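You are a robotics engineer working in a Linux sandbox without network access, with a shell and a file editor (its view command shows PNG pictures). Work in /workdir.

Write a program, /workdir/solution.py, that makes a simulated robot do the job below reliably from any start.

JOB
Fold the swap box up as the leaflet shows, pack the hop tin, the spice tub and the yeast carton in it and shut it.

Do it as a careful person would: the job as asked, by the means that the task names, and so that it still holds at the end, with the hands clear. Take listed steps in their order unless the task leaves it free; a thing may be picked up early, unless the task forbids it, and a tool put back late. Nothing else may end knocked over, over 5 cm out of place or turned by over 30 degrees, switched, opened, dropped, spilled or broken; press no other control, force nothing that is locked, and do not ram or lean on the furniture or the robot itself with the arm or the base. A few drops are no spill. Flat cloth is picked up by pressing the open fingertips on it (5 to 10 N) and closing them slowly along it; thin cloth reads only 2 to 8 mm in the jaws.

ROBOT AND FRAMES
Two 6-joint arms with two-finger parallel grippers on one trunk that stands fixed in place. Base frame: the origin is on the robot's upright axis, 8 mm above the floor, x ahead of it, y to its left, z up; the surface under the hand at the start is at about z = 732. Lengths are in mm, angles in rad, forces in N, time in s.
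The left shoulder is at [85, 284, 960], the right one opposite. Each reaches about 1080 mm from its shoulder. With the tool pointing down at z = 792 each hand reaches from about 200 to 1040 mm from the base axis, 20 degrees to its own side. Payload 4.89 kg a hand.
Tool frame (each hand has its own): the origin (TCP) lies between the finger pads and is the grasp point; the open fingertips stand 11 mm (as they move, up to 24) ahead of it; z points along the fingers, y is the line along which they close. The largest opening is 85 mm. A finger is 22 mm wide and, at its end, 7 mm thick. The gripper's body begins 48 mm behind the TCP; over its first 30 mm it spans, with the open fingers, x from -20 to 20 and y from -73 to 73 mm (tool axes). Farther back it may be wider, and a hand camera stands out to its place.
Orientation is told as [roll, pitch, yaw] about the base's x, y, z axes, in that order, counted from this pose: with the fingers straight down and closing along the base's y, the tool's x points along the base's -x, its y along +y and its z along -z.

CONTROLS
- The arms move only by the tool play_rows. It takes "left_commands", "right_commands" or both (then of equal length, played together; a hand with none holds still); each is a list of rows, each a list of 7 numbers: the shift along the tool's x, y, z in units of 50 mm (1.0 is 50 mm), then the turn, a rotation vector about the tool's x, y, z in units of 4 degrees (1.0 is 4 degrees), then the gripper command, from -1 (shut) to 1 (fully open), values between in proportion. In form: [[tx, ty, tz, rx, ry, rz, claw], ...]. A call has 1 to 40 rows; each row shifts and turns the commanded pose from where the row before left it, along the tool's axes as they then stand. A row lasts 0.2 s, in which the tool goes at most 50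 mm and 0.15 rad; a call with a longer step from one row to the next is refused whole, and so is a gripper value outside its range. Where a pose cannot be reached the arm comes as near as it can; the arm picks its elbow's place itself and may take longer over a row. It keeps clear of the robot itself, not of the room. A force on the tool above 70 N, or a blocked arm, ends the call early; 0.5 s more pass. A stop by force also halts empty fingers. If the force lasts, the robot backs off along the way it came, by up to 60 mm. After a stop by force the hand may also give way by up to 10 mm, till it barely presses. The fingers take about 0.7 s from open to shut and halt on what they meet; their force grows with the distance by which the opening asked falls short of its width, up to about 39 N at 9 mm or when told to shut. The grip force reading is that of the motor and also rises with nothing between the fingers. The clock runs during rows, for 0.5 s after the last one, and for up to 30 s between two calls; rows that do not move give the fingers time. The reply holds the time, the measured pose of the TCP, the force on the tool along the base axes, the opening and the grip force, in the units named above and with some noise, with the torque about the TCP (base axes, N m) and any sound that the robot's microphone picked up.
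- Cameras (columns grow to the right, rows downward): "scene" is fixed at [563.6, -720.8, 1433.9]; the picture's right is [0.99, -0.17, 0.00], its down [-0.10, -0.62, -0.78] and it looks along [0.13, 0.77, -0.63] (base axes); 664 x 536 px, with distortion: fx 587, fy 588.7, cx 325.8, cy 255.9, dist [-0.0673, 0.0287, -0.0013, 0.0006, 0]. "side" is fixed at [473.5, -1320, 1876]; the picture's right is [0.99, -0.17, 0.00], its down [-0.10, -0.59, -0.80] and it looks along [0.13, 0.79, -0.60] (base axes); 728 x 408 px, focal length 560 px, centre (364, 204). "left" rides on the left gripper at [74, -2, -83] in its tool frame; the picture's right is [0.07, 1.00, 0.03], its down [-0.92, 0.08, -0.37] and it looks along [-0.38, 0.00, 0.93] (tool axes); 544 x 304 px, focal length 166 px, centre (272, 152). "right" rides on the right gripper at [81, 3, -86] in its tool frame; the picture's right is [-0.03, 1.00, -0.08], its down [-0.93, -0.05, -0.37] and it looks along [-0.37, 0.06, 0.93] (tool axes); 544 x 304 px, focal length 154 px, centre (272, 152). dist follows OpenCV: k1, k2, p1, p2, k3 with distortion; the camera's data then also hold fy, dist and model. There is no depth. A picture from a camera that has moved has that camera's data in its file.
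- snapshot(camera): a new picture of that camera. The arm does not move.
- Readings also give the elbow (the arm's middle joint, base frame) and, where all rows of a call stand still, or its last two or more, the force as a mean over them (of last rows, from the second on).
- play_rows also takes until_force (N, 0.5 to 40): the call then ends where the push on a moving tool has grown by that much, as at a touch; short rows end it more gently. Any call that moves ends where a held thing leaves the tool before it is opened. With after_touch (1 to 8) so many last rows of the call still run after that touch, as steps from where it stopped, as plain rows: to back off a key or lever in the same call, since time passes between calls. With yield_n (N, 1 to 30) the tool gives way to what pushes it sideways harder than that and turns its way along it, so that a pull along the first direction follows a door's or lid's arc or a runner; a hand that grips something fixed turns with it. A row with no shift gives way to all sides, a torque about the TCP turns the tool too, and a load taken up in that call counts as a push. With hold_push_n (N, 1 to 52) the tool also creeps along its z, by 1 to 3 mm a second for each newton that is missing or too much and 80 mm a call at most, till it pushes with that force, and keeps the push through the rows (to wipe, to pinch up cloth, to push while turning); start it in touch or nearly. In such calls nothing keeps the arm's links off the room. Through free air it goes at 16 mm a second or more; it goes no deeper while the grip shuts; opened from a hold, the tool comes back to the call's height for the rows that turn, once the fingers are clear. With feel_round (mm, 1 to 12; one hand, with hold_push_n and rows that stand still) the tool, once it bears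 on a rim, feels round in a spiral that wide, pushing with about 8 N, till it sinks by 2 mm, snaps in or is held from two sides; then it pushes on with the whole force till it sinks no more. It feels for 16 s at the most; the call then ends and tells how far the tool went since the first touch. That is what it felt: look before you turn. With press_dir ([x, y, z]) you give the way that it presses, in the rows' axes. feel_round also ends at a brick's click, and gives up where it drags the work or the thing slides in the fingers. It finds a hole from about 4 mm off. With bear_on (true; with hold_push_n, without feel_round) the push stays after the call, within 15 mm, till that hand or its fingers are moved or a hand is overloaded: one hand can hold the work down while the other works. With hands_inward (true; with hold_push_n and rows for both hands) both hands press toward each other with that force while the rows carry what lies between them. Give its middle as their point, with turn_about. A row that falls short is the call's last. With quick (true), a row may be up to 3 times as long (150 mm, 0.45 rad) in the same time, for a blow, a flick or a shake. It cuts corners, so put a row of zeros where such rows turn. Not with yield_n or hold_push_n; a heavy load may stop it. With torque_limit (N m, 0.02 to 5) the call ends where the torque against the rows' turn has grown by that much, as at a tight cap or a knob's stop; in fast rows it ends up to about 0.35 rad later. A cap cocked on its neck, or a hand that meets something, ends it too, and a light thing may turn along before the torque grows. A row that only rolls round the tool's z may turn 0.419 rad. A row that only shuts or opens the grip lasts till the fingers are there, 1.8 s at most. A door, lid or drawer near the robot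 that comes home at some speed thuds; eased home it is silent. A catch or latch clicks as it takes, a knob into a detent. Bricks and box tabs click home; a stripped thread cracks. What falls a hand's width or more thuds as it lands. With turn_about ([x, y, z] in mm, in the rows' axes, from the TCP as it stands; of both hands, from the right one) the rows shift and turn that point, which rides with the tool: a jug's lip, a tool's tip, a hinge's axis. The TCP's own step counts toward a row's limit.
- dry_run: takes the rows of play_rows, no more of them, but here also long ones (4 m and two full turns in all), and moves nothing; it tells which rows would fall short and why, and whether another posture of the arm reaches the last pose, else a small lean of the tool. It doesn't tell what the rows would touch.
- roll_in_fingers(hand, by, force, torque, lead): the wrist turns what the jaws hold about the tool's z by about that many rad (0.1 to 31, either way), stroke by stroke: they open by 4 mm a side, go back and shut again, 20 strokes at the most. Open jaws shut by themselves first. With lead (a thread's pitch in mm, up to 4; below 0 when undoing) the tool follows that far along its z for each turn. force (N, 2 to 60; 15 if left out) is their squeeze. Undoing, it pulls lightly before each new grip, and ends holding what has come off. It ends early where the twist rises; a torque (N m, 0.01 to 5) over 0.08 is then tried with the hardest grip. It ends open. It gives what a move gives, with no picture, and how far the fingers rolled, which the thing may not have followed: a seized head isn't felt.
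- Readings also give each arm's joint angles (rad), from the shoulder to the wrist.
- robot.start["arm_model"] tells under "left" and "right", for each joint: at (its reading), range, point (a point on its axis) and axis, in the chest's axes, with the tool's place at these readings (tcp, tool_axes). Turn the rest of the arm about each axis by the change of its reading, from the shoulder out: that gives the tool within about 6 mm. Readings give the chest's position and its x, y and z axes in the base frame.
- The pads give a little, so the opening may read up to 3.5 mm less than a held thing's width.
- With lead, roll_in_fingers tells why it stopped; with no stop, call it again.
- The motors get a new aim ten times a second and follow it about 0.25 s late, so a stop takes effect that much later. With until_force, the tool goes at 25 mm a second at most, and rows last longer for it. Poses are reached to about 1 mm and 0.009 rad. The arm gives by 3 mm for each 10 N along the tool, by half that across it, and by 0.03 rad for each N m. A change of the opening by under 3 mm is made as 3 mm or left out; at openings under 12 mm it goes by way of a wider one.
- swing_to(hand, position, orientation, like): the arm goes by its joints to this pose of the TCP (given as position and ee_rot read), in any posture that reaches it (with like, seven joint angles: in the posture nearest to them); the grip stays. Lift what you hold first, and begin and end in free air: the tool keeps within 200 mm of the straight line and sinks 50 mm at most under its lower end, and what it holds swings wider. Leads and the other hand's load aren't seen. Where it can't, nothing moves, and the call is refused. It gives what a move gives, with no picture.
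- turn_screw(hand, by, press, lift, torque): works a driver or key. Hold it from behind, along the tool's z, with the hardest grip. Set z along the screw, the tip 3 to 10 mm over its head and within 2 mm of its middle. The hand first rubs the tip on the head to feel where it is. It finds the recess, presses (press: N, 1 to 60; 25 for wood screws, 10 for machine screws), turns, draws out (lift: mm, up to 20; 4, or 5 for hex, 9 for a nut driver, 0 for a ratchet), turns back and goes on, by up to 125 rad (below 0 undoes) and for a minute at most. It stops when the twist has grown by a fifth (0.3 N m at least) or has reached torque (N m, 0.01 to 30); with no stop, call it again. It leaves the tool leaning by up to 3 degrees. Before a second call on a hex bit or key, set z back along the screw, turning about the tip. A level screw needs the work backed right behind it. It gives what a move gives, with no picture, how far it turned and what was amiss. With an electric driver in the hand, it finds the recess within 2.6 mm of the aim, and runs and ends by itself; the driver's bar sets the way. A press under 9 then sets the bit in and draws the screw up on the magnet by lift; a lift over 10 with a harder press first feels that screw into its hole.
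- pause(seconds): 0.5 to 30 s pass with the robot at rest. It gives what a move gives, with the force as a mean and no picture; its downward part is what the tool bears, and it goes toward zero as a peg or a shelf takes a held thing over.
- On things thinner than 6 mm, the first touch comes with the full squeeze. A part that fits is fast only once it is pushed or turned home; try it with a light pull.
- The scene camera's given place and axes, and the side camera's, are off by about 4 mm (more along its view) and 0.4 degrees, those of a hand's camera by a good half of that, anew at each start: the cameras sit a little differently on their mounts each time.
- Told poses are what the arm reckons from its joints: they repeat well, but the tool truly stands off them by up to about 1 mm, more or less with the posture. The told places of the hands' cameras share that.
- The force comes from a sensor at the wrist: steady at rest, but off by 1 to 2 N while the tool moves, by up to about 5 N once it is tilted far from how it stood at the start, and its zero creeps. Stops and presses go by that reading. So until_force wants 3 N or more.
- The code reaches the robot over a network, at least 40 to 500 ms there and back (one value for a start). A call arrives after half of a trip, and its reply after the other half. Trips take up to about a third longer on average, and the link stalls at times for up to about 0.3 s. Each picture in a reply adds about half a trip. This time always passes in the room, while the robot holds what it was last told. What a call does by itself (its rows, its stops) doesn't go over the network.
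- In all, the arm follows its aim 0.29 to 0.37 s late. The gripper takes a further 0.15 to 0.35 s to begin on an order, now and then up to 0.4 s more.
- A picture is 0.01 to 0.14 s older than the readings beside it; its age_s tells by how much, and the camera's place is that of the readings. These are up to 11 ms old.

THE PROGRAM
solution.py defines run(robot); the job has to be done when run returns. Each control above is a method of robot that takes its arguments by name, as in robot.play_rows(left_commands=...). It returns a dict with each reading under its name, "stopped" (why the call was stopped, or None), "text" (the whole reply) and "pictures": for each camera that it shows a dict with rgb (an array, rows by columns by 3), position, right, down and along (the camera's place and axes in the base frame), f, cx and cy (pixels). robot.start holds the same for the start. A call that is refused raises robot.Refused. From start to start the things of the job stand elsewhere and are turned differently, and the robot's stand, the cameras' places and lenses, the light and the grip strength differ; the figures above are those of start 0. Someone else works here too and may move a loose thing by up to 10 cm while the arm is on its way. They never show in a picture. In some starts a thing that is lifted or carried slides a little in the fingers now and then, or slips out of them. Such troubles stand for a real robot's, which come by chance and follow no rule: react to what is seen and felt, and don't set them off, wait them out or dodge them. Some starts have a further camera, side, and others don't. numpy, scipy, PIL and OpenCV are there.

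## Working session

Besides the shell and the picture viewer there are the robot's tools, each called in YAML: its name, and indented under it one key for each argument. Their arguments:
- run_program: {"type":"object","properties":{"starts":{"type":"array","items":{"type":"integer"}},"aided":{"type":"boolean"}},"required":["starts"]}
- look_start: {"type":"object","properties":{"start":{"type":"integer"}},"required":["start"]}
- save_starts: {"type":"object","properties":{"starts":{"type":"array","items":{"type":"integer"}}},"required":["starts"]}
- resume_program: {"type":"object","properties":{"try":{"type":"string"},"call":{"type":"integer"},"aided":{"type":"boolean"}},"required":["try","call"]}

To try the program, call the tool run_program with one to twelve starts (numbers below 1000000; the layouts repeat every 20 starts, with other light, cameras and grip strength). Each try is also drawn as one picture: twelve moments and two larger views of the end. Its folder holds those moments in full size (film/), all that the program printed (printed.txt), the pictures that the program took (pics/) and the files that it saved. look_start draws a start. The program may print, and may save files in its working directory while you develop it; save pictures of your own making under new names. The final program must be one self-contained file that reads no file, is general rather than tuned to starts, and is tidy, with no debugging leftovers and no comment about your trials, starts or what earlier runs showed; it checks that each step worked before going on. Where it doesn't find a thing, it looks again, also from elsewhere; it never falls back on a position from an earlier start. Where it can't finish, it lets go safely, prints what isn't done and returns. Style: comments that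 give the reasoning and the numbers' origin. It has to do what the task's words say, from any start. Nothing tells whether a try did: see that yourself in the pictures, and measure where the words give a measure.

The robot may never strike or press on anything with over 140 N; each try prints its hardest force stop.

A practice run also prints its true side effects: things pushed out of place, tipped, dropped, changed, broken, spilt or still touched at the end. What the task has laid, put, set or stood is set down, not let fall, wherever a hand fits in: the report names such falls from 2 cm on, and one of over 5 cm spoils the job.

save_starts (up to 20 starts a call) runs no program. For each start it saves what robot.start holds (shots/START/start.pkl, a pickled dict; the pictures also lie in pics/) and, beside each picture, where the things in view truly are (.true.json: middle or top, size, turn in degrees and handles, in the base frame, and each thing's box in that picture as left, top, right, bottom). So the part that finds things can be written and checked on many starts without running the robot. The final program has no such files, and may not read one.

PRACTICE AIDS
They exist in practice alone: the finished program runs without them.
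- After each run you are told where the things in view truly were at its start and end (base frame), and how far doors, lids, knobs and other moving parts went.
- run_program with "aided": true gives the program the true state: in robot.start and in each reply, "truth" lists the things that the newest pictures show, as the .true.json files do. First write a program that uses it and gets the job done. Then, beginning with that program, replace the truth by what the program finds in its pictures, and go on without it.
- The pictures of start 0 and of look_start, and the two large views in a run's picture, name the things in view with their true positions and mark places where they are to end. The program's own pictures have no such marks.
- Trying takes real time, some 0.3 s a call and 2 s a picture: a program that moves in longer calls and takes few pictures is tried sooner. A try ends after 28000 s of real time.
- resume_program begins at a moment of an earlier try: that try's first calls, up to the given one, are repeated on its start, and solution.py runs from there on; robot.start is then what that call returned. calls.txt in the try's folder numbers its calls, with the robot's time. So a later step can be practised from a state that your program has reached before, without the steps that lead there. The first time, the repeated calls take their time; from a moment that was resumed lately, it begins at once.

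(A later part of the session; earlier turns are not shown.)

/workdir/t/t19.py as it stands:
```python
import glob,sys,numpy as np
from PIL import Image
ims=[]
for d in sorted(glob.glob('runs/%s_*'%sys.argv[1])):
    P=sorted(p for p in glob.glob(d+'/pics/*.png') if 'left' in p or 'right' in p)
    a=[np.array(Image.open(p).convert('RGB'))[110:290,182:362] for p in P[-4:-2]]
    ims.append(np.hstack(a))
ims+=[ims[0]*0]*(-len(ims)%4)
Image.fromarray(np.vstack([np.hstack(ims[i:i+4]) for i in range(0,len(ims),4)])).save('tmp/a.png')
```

```bash
cd /workdir && cat new/y_dev.py mk.sh sm.sh rs.py ed.py; ls; ls -d tries/* runs/* 2>/dev/null | tail -30
```

```text
# ======================================================== DEV ONLY
import builtins, sys, pickle, traceback, time
np.set_printoptions(precision=1, suppress=True, linewidth=200)
def print(*a):
    with open('log.txt', 'a') as f: builtins.print(*a, file=f)
TRUTH = {}; SHOWN = {}; JOB = []; SHOTS = []
class Spy:
    def __init__(s, robot): s.r = robot; s.start = robot.start; s.Refused = robot.Refused; s.n = 0; s.note(robot.start)
    def note(s, rep):
        tr = rep.get('truth') or []
        if isinstance(tr, dict): tr = tr.get('things', [])
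        for t in tr: TRUTH[t['name']] = t
    def __getattr__(s, name):
        def f(**kw):
            rep = getattr(s.r, name)(**kw); s.note(rep); s.n += 1
            if name == 'snapshot':
                SHOTS.append(dict(n=s.n, cam=kw['camera'], pic=rep['pictures'][kw['camera']], truth=dict(TRUTH), where=where(), state=state()))
            if name in ('play_rows', 'pause'):
                for l in rep['text'].split('\n'):
                    if l and not l.startswith(('left_', 'right_', 'chest', 'time')) and 'mean' not in l and 'joints allow' not in l and 'as much as was asked' not in l and 'so far' not in l: print('   >>', l[:150])
                JOB[0].rig.last = rep
                log([k[:-9] for k in kw if k.endswith('_commands')] or s.hands); s.hands = [k[:-9] for k in kw if k.endswith('_commands')] or s.hands
            return rep
        return f
Spy.hands = []
def where():
    f = sys._getframe(); out = []
    while f:
        if f.f_code.co_filename == where.__code__.co_filename and f.f_code.co_name not in ('where', 'log', 'f', 'play', 'both', 'go', 'run', 'wait', 'views', 'wrapped', '<listcomp>', 'dev_inspect'): out.append(f.f_code.co_name)
        f = f.f_back
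    return '/'.join(out[::-1])
def state():
    j = JOB[0]
    return dict(box=j.box and (j.box.centre.tolist(), float(j.box.yaw), {k: float(v) for k, v in j.box.angles.items()}),
                cams={h: [None if x is None else np.asarray(x, float).tolist() for x in (c.error, c.table, c.card)] for h, c in j.cameras.items()},
                items=j.table and {n: (np.asarray(i.xy).tolist(), None if i.yaw is None else float(i.yaw), float(i.width)) for n, i in j.table.items.items()})
def true_angles():
    j = JOB[0]; b = TRUTH.get('swap box'); out = {}
    near = 'left' if j.box.mirrored else 'right'
    for n, t in TRUTH.items():
        if 'now' in t and n.startswith('swap'):
            w = n[9:].replace('lid ', '').split()
            if w[0] in ('left', 'right'): w[0] = 'near' if w[0] == near else 'far'
            out[' '.join(w)] = t['now']
    return out
def box_err():
    j = JOB[0]; b = TRUTH.get('swap box')
    return np.r_[j.box.from_base(vec(*b['centre'])), wrap(b['yaw'] - j.box.yaw)] if b else np.zeros(4)
short_ = lambda n: ''.join(w[0] for w in n.split()) + ('g' if 'wing' in n else '')
def log(hands):
    j = JOB[0]; out = []
    if j.box:
        for h in hands:
            w = j.rig.opening(h)
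            out += ['FK'[j.box.hands.index(h)], j.tip(h), j.force(h)] + (['w%.1f/%.0f' % (w, j.rig.last[h + '_grip_force'])] if w > 1 else [])
        for n, a in sorted(true_angles().items()):
            if abs(a - SHOWN.get(n, 0)) >= 1.5: SHOWN[n] = a; out.append('%s=%.0f' % (short_(n), a))
        e = box_err()
        if np.abs(e[:3]).max() > 1.9 or abs(e[3]) > 0.9: out.append('BOX %s' % e)
    print('#%d %.0fs' % (j.rig.robot.n, j.rig.last['time_s']), where(), *out)
_inspect, _fit = Job.inspect, fit_box
def fit_box(*a, **k):
    r = _fit(*a, **k); SHOWN['agree'] = r[1]; return r
def dev_inspect(self, names, **k):
    try: return _inspect(self, names, **k)
    finally:
        T = true_angles()
        print('  SEEN', SHOWN.get('agree'), box_err(), *['%s %.0f/%.0f' % (short_(n), a, T.get(n, -1)) for n, a in self.box.angles.items() if n in names or (T and abs(a - T.get(n, a)) > 4)])
Job.inspect = dev_inspect
_steps, _init, _run = Job.steps, Job.__init__, run
def init(self, robot): JOB.append(self); _init(self, robot)
FIRST, LAST, STATES = 0, 99, None
def steps(self):
    def wrap_(i, text, step):
        def wrapped():
            print('== %d %s #%d t=%.0f' % (i, text, self.rig.robot.n, self.rig.last['time_s']))
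            with open('states.txt', 'a') as f: f.write(repr((i, self.rig.robot.n, state())) + '\n')
            if self.table: pickle.dump((self.table.z, self.table.edge > 0, self.table.tall < 0), open('table.pkl', 'wb'))
            try: step()
            except Setback as e: print('!! SETBACK', e); raise
        return text, wrapped
    if STATES:
        STATE, TABLE = STATES[min(STATES, key=lambda t: abs(t - self.rig.last['time_s']))]
        import zlib, base64
        self.box = Box(*STATE['box'])
        for h, c in self.cameras.items(): c.error, c.table, c.card = map(np.array, STATE['cams'][h]); c.error = np.r_[c.error, 0][:7]
        self.table = Table.__new__(Table); z, top, tall = pickle.loads(zlib.decompress(base64.b64decode(TABLE)))
        self.table.z, self.table.edge, self.table.tall = z, clearance(~top), clearance(tall)
        self.table.items = {n: Item(vec(*i[0]), *i[1:]) for n, i in STATE['items'].items()}
    return [wrap_(i, *s) for i, s in enumerate(_steps(self))][FIRST:LAST]
Job.steps, Job.__init__ = steps, init
def run(robot):
    t0 = time.time()
    try: _run(Spy(robot))
    except Exception: print('!! CRASH', traceback.format_exc())
    j = JOB[0]
    if TRUTH and j.box:
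        j.rig.robot.snapshot(camera='scene'); b = TRUTH['swap box']; B = Box(b['centre'], b['yaw'])
        print('END t=%.0f real=%.0f' % (j.rig.last['time_s'], time.time() - t0), *['%s=%.0f' % (short_(n), a) for n, a in sorted(true_angles().items())],
              *['%s %s t%s' % (n[:3], B.from_base(vec(*TRUTH[n]['centre'])).round(), TRUTH[n]['tilt']) for n in ITEMS if n in TRUTH])
    else: print('END t=%.0f real=%.0f' % (j.rig.last['time_s'], time.time() - t0))
    pickle.dump(SHOTS, open('shots.pkl', 'wb'))
#!/bin/bash
# usage: mk.sh ['python settings']  (dev build);  mk.sh final
if [ "$1" = final ]; then cat new/[a-x]_*.py > solution.py; else cat new/[a-y]_*.py > solution.py; echo "$1" >> solution.py; fi; python3 -m py_compile solution.py
#!/bin/bash
# summary of logs: sm.sh RUN [pattern]
for d in /workdir/runs/$1*; do echo "--- $(basename $d)"; grep -hE "${2:-SEEN|!!|END|>>|Error}" $d/log.txt | cut -c1-${3:-230} | uniq | tail -${4:-8}; done
# usage: rs.py STEP LAST RUN... -> dev build that resumes at that step; prints the call numbers
import sys,glob,zlib,base64,subprocess,re,numpy as np
k=int(sys.argv[1]); S={}
for r in sys.argv[3:]:
    d=glob.glob('/workdir/runs/%s*'%r)[0]
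    i,n,st=[x for x in map(eval,open(d+'/states.txt')) if x[0]==k][0]
    t=float(re.search(r'== %d .* t=(\d+)'%k,open(d+'/log.txt').read())[1])
    S[t]=st,base64.b64encode(zlib.compress(open(d+'/table.pkl','rb').read(),9)).decode()
    print(d,'call',n,'t',t)
subprocess.run(['./mk.sh','FIRST=%d; LAST=%s; STATES=%r'%(k,sys.argv[2],S)])
def sub(f,a,b):
    p='/workdir/new/'+f; s=open(p).read(); assert s.count(a)==1,(f,s.count(a),a[:60]); open(p,'w').write(s.replace(a,b))
def subdef(f,start,end,b):
    p='/workdir/new/'+f; s=open(p).read(); assert s.count(start)==1,(f,s.count(start),start); i=s.index(start); j=s.index(end,i+1) if end else len(s); open(p,'w').write(s[:i]+b+s[j:])
__pycache__
dev
ed.py
geo.py
keep
lg.sh
mk.sh
mont.py
new
pics
rs.py
runs
shots
sm.sh
solution.py
solution_054.py.txt
solution_055.py.txt
src
st.sh
start0
sv.py
t
tmp
vis.py
runs/050_start108
runs/050_start109
runs/050_start117
runs/050_start119
runs/051_start104
runs/052_start104
runs/053_start104
runs/054_start200
runs/054_start201
runs/054_start202
runs/054_start203
runs/054_start204
runs/054_start205
runs/054_start206
runs/054_start207
runs/054_start208
runs/054_start209
runs/055_start210
runs/055_start211
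runs/055_start212
runs/055_start213
runs/055_start214
runs/055_start215
runs/055_start216
runs/055_start217
runs/055_start218
runs/055_start219
runs/055_start227
runs/056_start217
runs/057_start78
```

```bash
cd /workdir; sed -n 1,60p new/d_table.py
```

```text
ITEMS = ("hop tin", "spice tub", "yeast carton")
ITEM_HEIGHT = 22.0  # all three, give or take a tenth
BOTTLE = 235.0  # height of the tallest things to expect on the table

# An item on the table: middle, direction of its long side (degrees; None for a round one), width.
Item = namedtuple("Item", "xy yaw width")


def item_radius(name, item):
    """Of the circle round an item; the carton is 1.6 times as long as it is wide."""
    return item.width / 2 * (np.hypot(1, 1.6) if name == "yeast carton" else 1)


def disc(radius):
    n = int(radius / CELL)
    shape = np.float32(np.hypot(*np.mgrid[-n:n + 1, -n:n + 1]) * CELL <= radius)
    return shape / shape.sum()


def covered(box):
    """The cells of the top view that lie under the box."""
    mask = np.zeros(GRID.shape[:2], np.uint8)
    cells = (box.rims()[0][:, :2] - GRID[0, 0])[:, ::-1] / CELL
    for name in PANELS:
        cv2.fillConvexPoly(mask, cv2.convexHull(np.int32(cells[RIM_OWNER == name] * 8)), 1, shift=3)
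    return mask > 0


def clearance(mask):
    """For each cell the distance to the mask in mm, below zero inside it."""
    return (ndimage.distance_transform_edt(~mask) - ndimage.distance_transform_edt(mask)) * CELL


def lookup(field, xy):
    cell = np.clip(np.rint((xy - GRID[0, 0]) / CELL).astype(int), 0, np.array(field.shape) - 1)
    return field[cell[..., 0], cell[..., 1]]


def item_outline(x, z):
    """Corner points of a round item (x, y, width) or of the carton (x, y, width, length, yaw)."""
    if len(x) == 3:
        foot = cs(np.arange(0, 360, 10)).T * x[2] / 2
    else:
        foot = np.array([cs(x[4]) * x[3] * i + cs(x[4] + 90) * x[2] * j for i in (-0.5, 0.5) for j in (-0.5, 0.5)])
    return np.concatenate([level(x[:2] + foot, z + h) for h in (0, ITEM_HEIGHT)])


def fit_item(view, bare, name, xy, z):
    """Fit the item's shape to the patch that hides the table at xy. Returns it and the share of the rim that fits."""
    middle, rays = view.project(vec(*xy, z + ITEM_HEIGHT / 2)), cs(np.arange(0, 360, 5)).T
    steps = np.arange(0, 120, 0.5)
    free = view.read(bare, middle + rays[:, None] * steps[:, None], 0) > 0.5
    rim = (middle + rays * (steps[free.argmax(1)] - 2)[:, None])[free.any(1)]  # blur widens the patch by 2 pixels
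    if len(rim) < 20 or free[:, :4].any():
        return None, 0.0
    size = vec(42.5, 67) if name == "yeast carton" else vec(50)

    def misses(x):
```

```bash
cd /workdir && cat runs/055_start227/printed.txt; grep -n "left the tool\|thud" runs/055_start227/calls.txt | head; tail -80 runs/055_start227/calls.txt | head -5; ls runs/055_start227; python3 t/t19.py 055
```

```text
pack the hop tin: the hop tin slipped out of the fingers
pack the hop tin: the hop tin slipped out of the fingers
pack the spice tub: the spice tub slipped out of the fingers
The box is folded, packed and shut.
335 737.4 s play_rows
336 741.4 s play_rows
337 742.7 s play_rows
338 744.5 s play_rows
339 746.0 s play_rows
calls.txt
film
film.png
pics
printed.txt
solution.py
```

View /workdir/tmp/a.png

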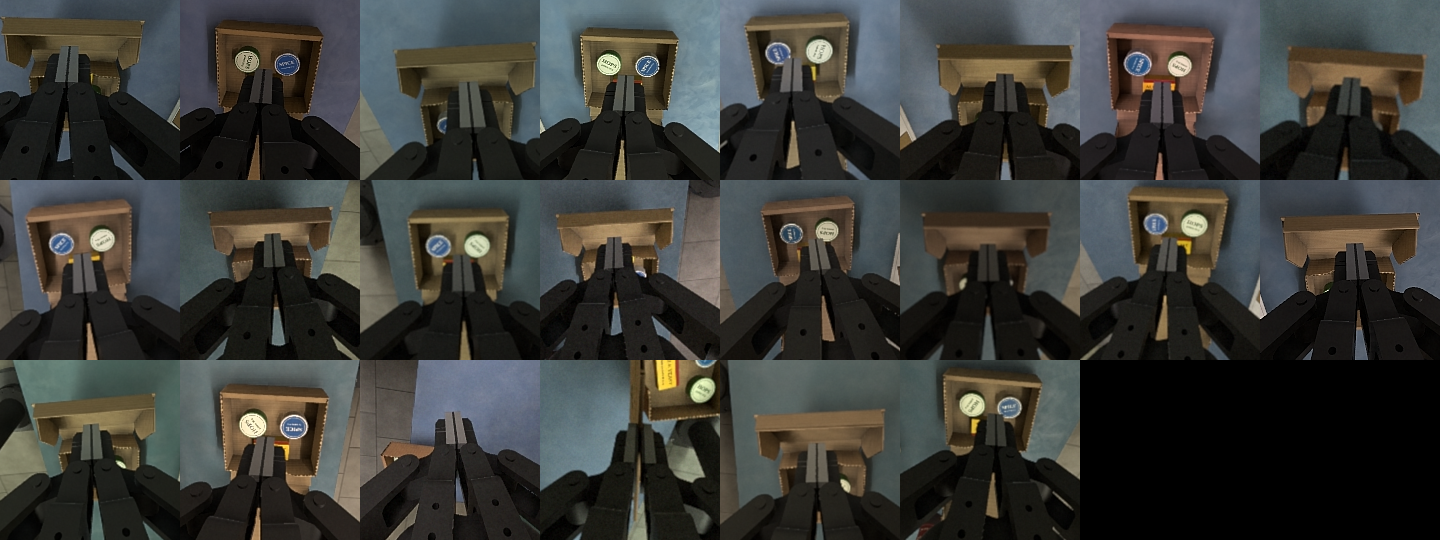

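```bash
cd /workdir && for d in runs/050_start10{0,1,2,3,5} runs/049_start78; do echo $d; grep -E "pack/(pick|set_down)" $d/log.txt | sed -E 's/\[ +/[/g; s/ +/ /g' | awk '{print}' | grep -oE "^#[0-9]+ [0-9]+s pack/[a-z_/]+|w[0-9.]+/[0-9]+" | paste - - | sed -E 's/pack\///; s/^#[0-9]+ //' | tr '\t\n' ' |' | cut -c1-1100; echo; done; sed -n 150,209p new/d_table.py
```

```text
runs/050_start100
573s pick w72.8/0|576s pick w72.8/0|577s pick w53.7/18|582s set_down/travel w53.7/18|585s set_down/travel w53.7/18|588s set_down w53.7/18|590s set_down w62.6/0|592s set_down/let_go w62.6/0|604s pick w73.1/0|607s pick w73.1/0|608s pick w52.4/0|610s pick w51.3/18|614s set_down/travel w51.3/17|615s set_down/travel w51.3/18|618s set_down w51.3/18|620s set_down w59.8/0|622s set_down/let_go w59.8/0|638s pick w62.6/0|640s pick w62.6/0|642s pick w41.1/0|643s pick w40.5/5|645s pick w40.1/13|650s set_down/travel w40.1/13|653s set_down/travel w40.1/12|656s set_down w40.1/12|658s set_down w48.3/0|659s set_down/let_go w48.3/0|

runs/050_start101
559s pick w73.2/0|562s pick w73.2/0|563s pick w52.3/0|565s pick w52.3/16|570s set_down/travel w52.3/16|572s set_down/travel w52.3/16|574s set_down w52.3/16|576s set_down w60.5/0|578s set_down/let_go w60.5/0|592s pick w72.5/0|595s pick w72.0/0|596s pick w51.1/0|598s pick w49.7/27|602s set_down/travel w49.7/28|603s set_down/travel w49.7/28|606s set_down w49.7/28|609s set_down w58.3/0|610s set_down/let_go w58.3/0|628s pick w66.0/0|631s pick w66.0/0|632s pick w45.1/0|634s pick w44.4/5|635s pick w43.9/14|641s set_down/travel w43.9/14|644s set_down/travel w43.9/15|647s set_down w43.9/15|648s set_down w52.3/0|650s set_down/let_go w52.3/0|

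runs/050_start102
604s pick w73.2/0|606s pick w73.2/0|608s pick w53.7/3|610s pick w53.7/18|613s set_down/travel w53.7/17|614s set_down/travel w53.7/18|618s set_down/travel w53.7/17|619s set_down/travel w53.7/18|622s set_down/travel w53.7/17|624s set_down/travel w53.7/17|627s set_down w53.7/17|629s set_down w62.4/0|630s set_down/let_go w62.4/0|654s pick w71.1/0|656s pick w71.1/0|658s pick w50.1/0|659s pick w50.1/18|663s set_down/travel w50.1/17|665s set_down/travel w50.1/17|667s set_down w50.1/18|669s set_down w58.8/0|671s set_down/let_go w58.8/0|685s pick w64.5/0|688s pick w64.5/0|689s pick w43.2/0|691s pick w42.3/10|693s set_down/travel w42.3/9|695s set_down/travel w42.3/10|699s set_down/travel w42.3/9|700s set_down/travel w42.3/10|703s set_down/travel w42.3/9|704s set_down/travel w42.3/10|707s set_down w42.3/10|709s set_down w50.7/0|711s set_down/let_go w50.7/0|

runs/050_start103

runs/050_start105
507s pick w72.1/0|510s pick w72.1/0|511s pick w51.2/0|513s pick w51.2/17|516s set_down/travel w51.2/17|517s set_down/travel w51.2/17|521s set_down/travel w51.2/17|522s set_down/travel w51.2/17|526s set_down/travel w51.2/17|527s set_down/travel w51.2/17|530s set_down w51.2/17|531s set_down w59.2/0|533s set_down/let_go w59.2/0|547s pick w67.2/0|549s pick w67.2/0|550s pick w46.4/0|552s pick w44.9/18|555s set_down/travel w44.9/17|557s set_down/travel w44.9/18|559s set_down w44.9/18|561s set_down w53.6/0|562s set_down/let_go w53.6/0|576s pick w65.3/0|579s pick w65.3/0|580s pick w44.0/0|581s pick w43.2/6|583s pick w43.2/13|586s set_down/travel w43.2/13|587s set_down/travel w43.2/13|591s set_down/travel w43.2/12|592s set_down/travel w43.2/13|595s set_down/travel w43.2/13|596s set_down/travel w43.2/13|599s set_down w43.2/12|600s set_down w51.2/0|602s set_down/let_go w51.2/0|

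runs/049_start78
500s pick/hover/park/travel #208 501s pack/pick/hover/park/travel|505s pick/hover/travel w85.1/0|507s pick/hover/travel w85.1/0|509s pick/hover w85.1/0|510s pick/hover w85.1/0|512s pick w74.1/0|513s pick w74.1/0|514s pick w54.7/3|516s pick w54.5/14|517s pick w54.5/14|524s set_down/travel w54.1/16|526s set_down/travel w54.1/16|528s set_down w54.1/15|530s set_down w62.1/0|532s set_down/let_go w62.1/0|533s pick/hover/park/travel #227 534s pack/pick/hover/park/travel|539s pick/hover/travel w85.1/0|542s pick/hover/travel w85.1/0|543s pick/hover w85.1/0|544s pick/hover w85.1/0|546s pick w72.0/0|549s pick w72.0/0|550s pick w51.5/2|552s pick w51.5/16|554s pick w51.5/16|556s set_down/travel w48.3/0|558s pick/hover/park/travel #242 560s pack/pick/hover/park/travel|562s pick/hover/travel w85.1/0|563s pick/hover/travel w85.1/0|564s pick/hover w85.1/0|566s pick/hover/park/travel #248 567s pack/pick/hover/park/travel|568s pick/hover/travel w85.1/0|569s pick/hover/travel w85.1/0|570s pick/hover w85.1/0|572s pick/hover w85.1/0|573s pick w72.5/0|575s pick w72.5/0|576s pick w51.3/0|578s pick w50.8/16|

    return box.to_base(level(points, 0))[:, :2]


def apart(a, b):
    """How far the rim of the blank lies apart between two places, at the most."""
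    return np.linalg.norm(spots(a, BLANK_RIM) - spots(b, BLANK_RIM), axis=1).max()


def choose_place(table, box):
    """Where the blank is best folded, the items in its way, and the points that sliding and folding it take."""
    centres = GRID[60:150:2, 120:260:2].reshape(-1, 2)  # 400 to 850 mm ahead, 350 mm to either side
    across = 0 if box.mirrored else 180
    radii = {name: item_radius(name, item) for name, item in table.items.items()}

    def costs(centres, yaw):
        def at(points):
            return centres[:, None] + spots(Box((0, 0, 0), yaw), np.array(points, float))

        def short(have, want):
            return np.maximum(want - have.min(1), 0)

        # Wrists that roll a quarter turn either way allow 30 degrees from lying straight across.
        askew = abs(wrap(yaw - across))
        cost = 0.1 * askew ** 2 + 10 * max(askew - 24, 0) ** 2
        cost = cost + short(lookup(table.tall, at(HIGH_ROOM)), 25) ** 2
        cost += short(lookup(table.edge, at([(86, -191), (86, 333)])), 35) ** 2
        cost += 0.1 * short(lookup(table.edge, at([(170, -138), (170, 280)])), 25) ** 2
        for h, poses in zip(box.hands, OUTERMOST):
            for way in (Box((0, 0, 0), yaw).at(*pose) for pose in poses):
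                tcp = level(centres, table.z) + way.p
                stretch = posture(h, tcp, way.R).stretch
                cost += 0.1 * (stretch - stretch.clip(260, 740)) ** 2 + 3 * np.maximum(stretch - 780, 0) ** 2
                cost += 0.5 * np.maximum(15 - table.arm_room(h, tcp, way.R), 0) ** 2
        for name, item in table.items.items():
            gap = np.linalg.norm(at(LOW_ROOM) - item.xy, axis=-1) - radii[name]
            cost += np.minimum(0.2 * short(gap, 50) ** 2, 400)
        return cost

    options = [(costs(box.centre[None, :2], box.yaw)[0] - 60, box)]  # not worth sliding it for less
    for yaw in across + np.arange(-30, 31, 3):
        cost = costs(centres, yaw) + 0.2 * np.linalg.norm(centres - box.centre[:2], axis=1)
        options += [(cost[i], Box((*centres[i], box.centre[2]), yaw)) for i in np.argsort(cost)[:40]]

    def sweep(goal):
        return np.concatenate([spots(between(box, goal, t), BLANK_RIM) for t in np.linspace(0, 1, 13)])

    def in_the_way(goal):
        def gap(points, name):
            return np.linalg.norm(points - table.items[name].xy, axis=1).min() - radii[name]

        return [name for name in table.items if gap(spots(goal, LOW_ROOM), name) < 10
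                or gap(sweep(goal), name) < min(10, gap(spots(box, BLANK_RIM), name) - 2)]

    def total(option):
        cost, goal = option
        scrape = min(10, lookup(table.tall, spots(box, BLANK_RIM)).min()) - lookup(table.tall, sweep(goal)).min()
        return cost + 300 * len(in_the_way(goal)) + 200 * max(scrape, 0)

    goal = min(options, key=total)[1]
    return goal, in_the_way(goal), np.concatenate([sweep(goal), spots(goal, LOW_ROOM)])grep: runs/050_start103/log.txt: No such file or directory
```

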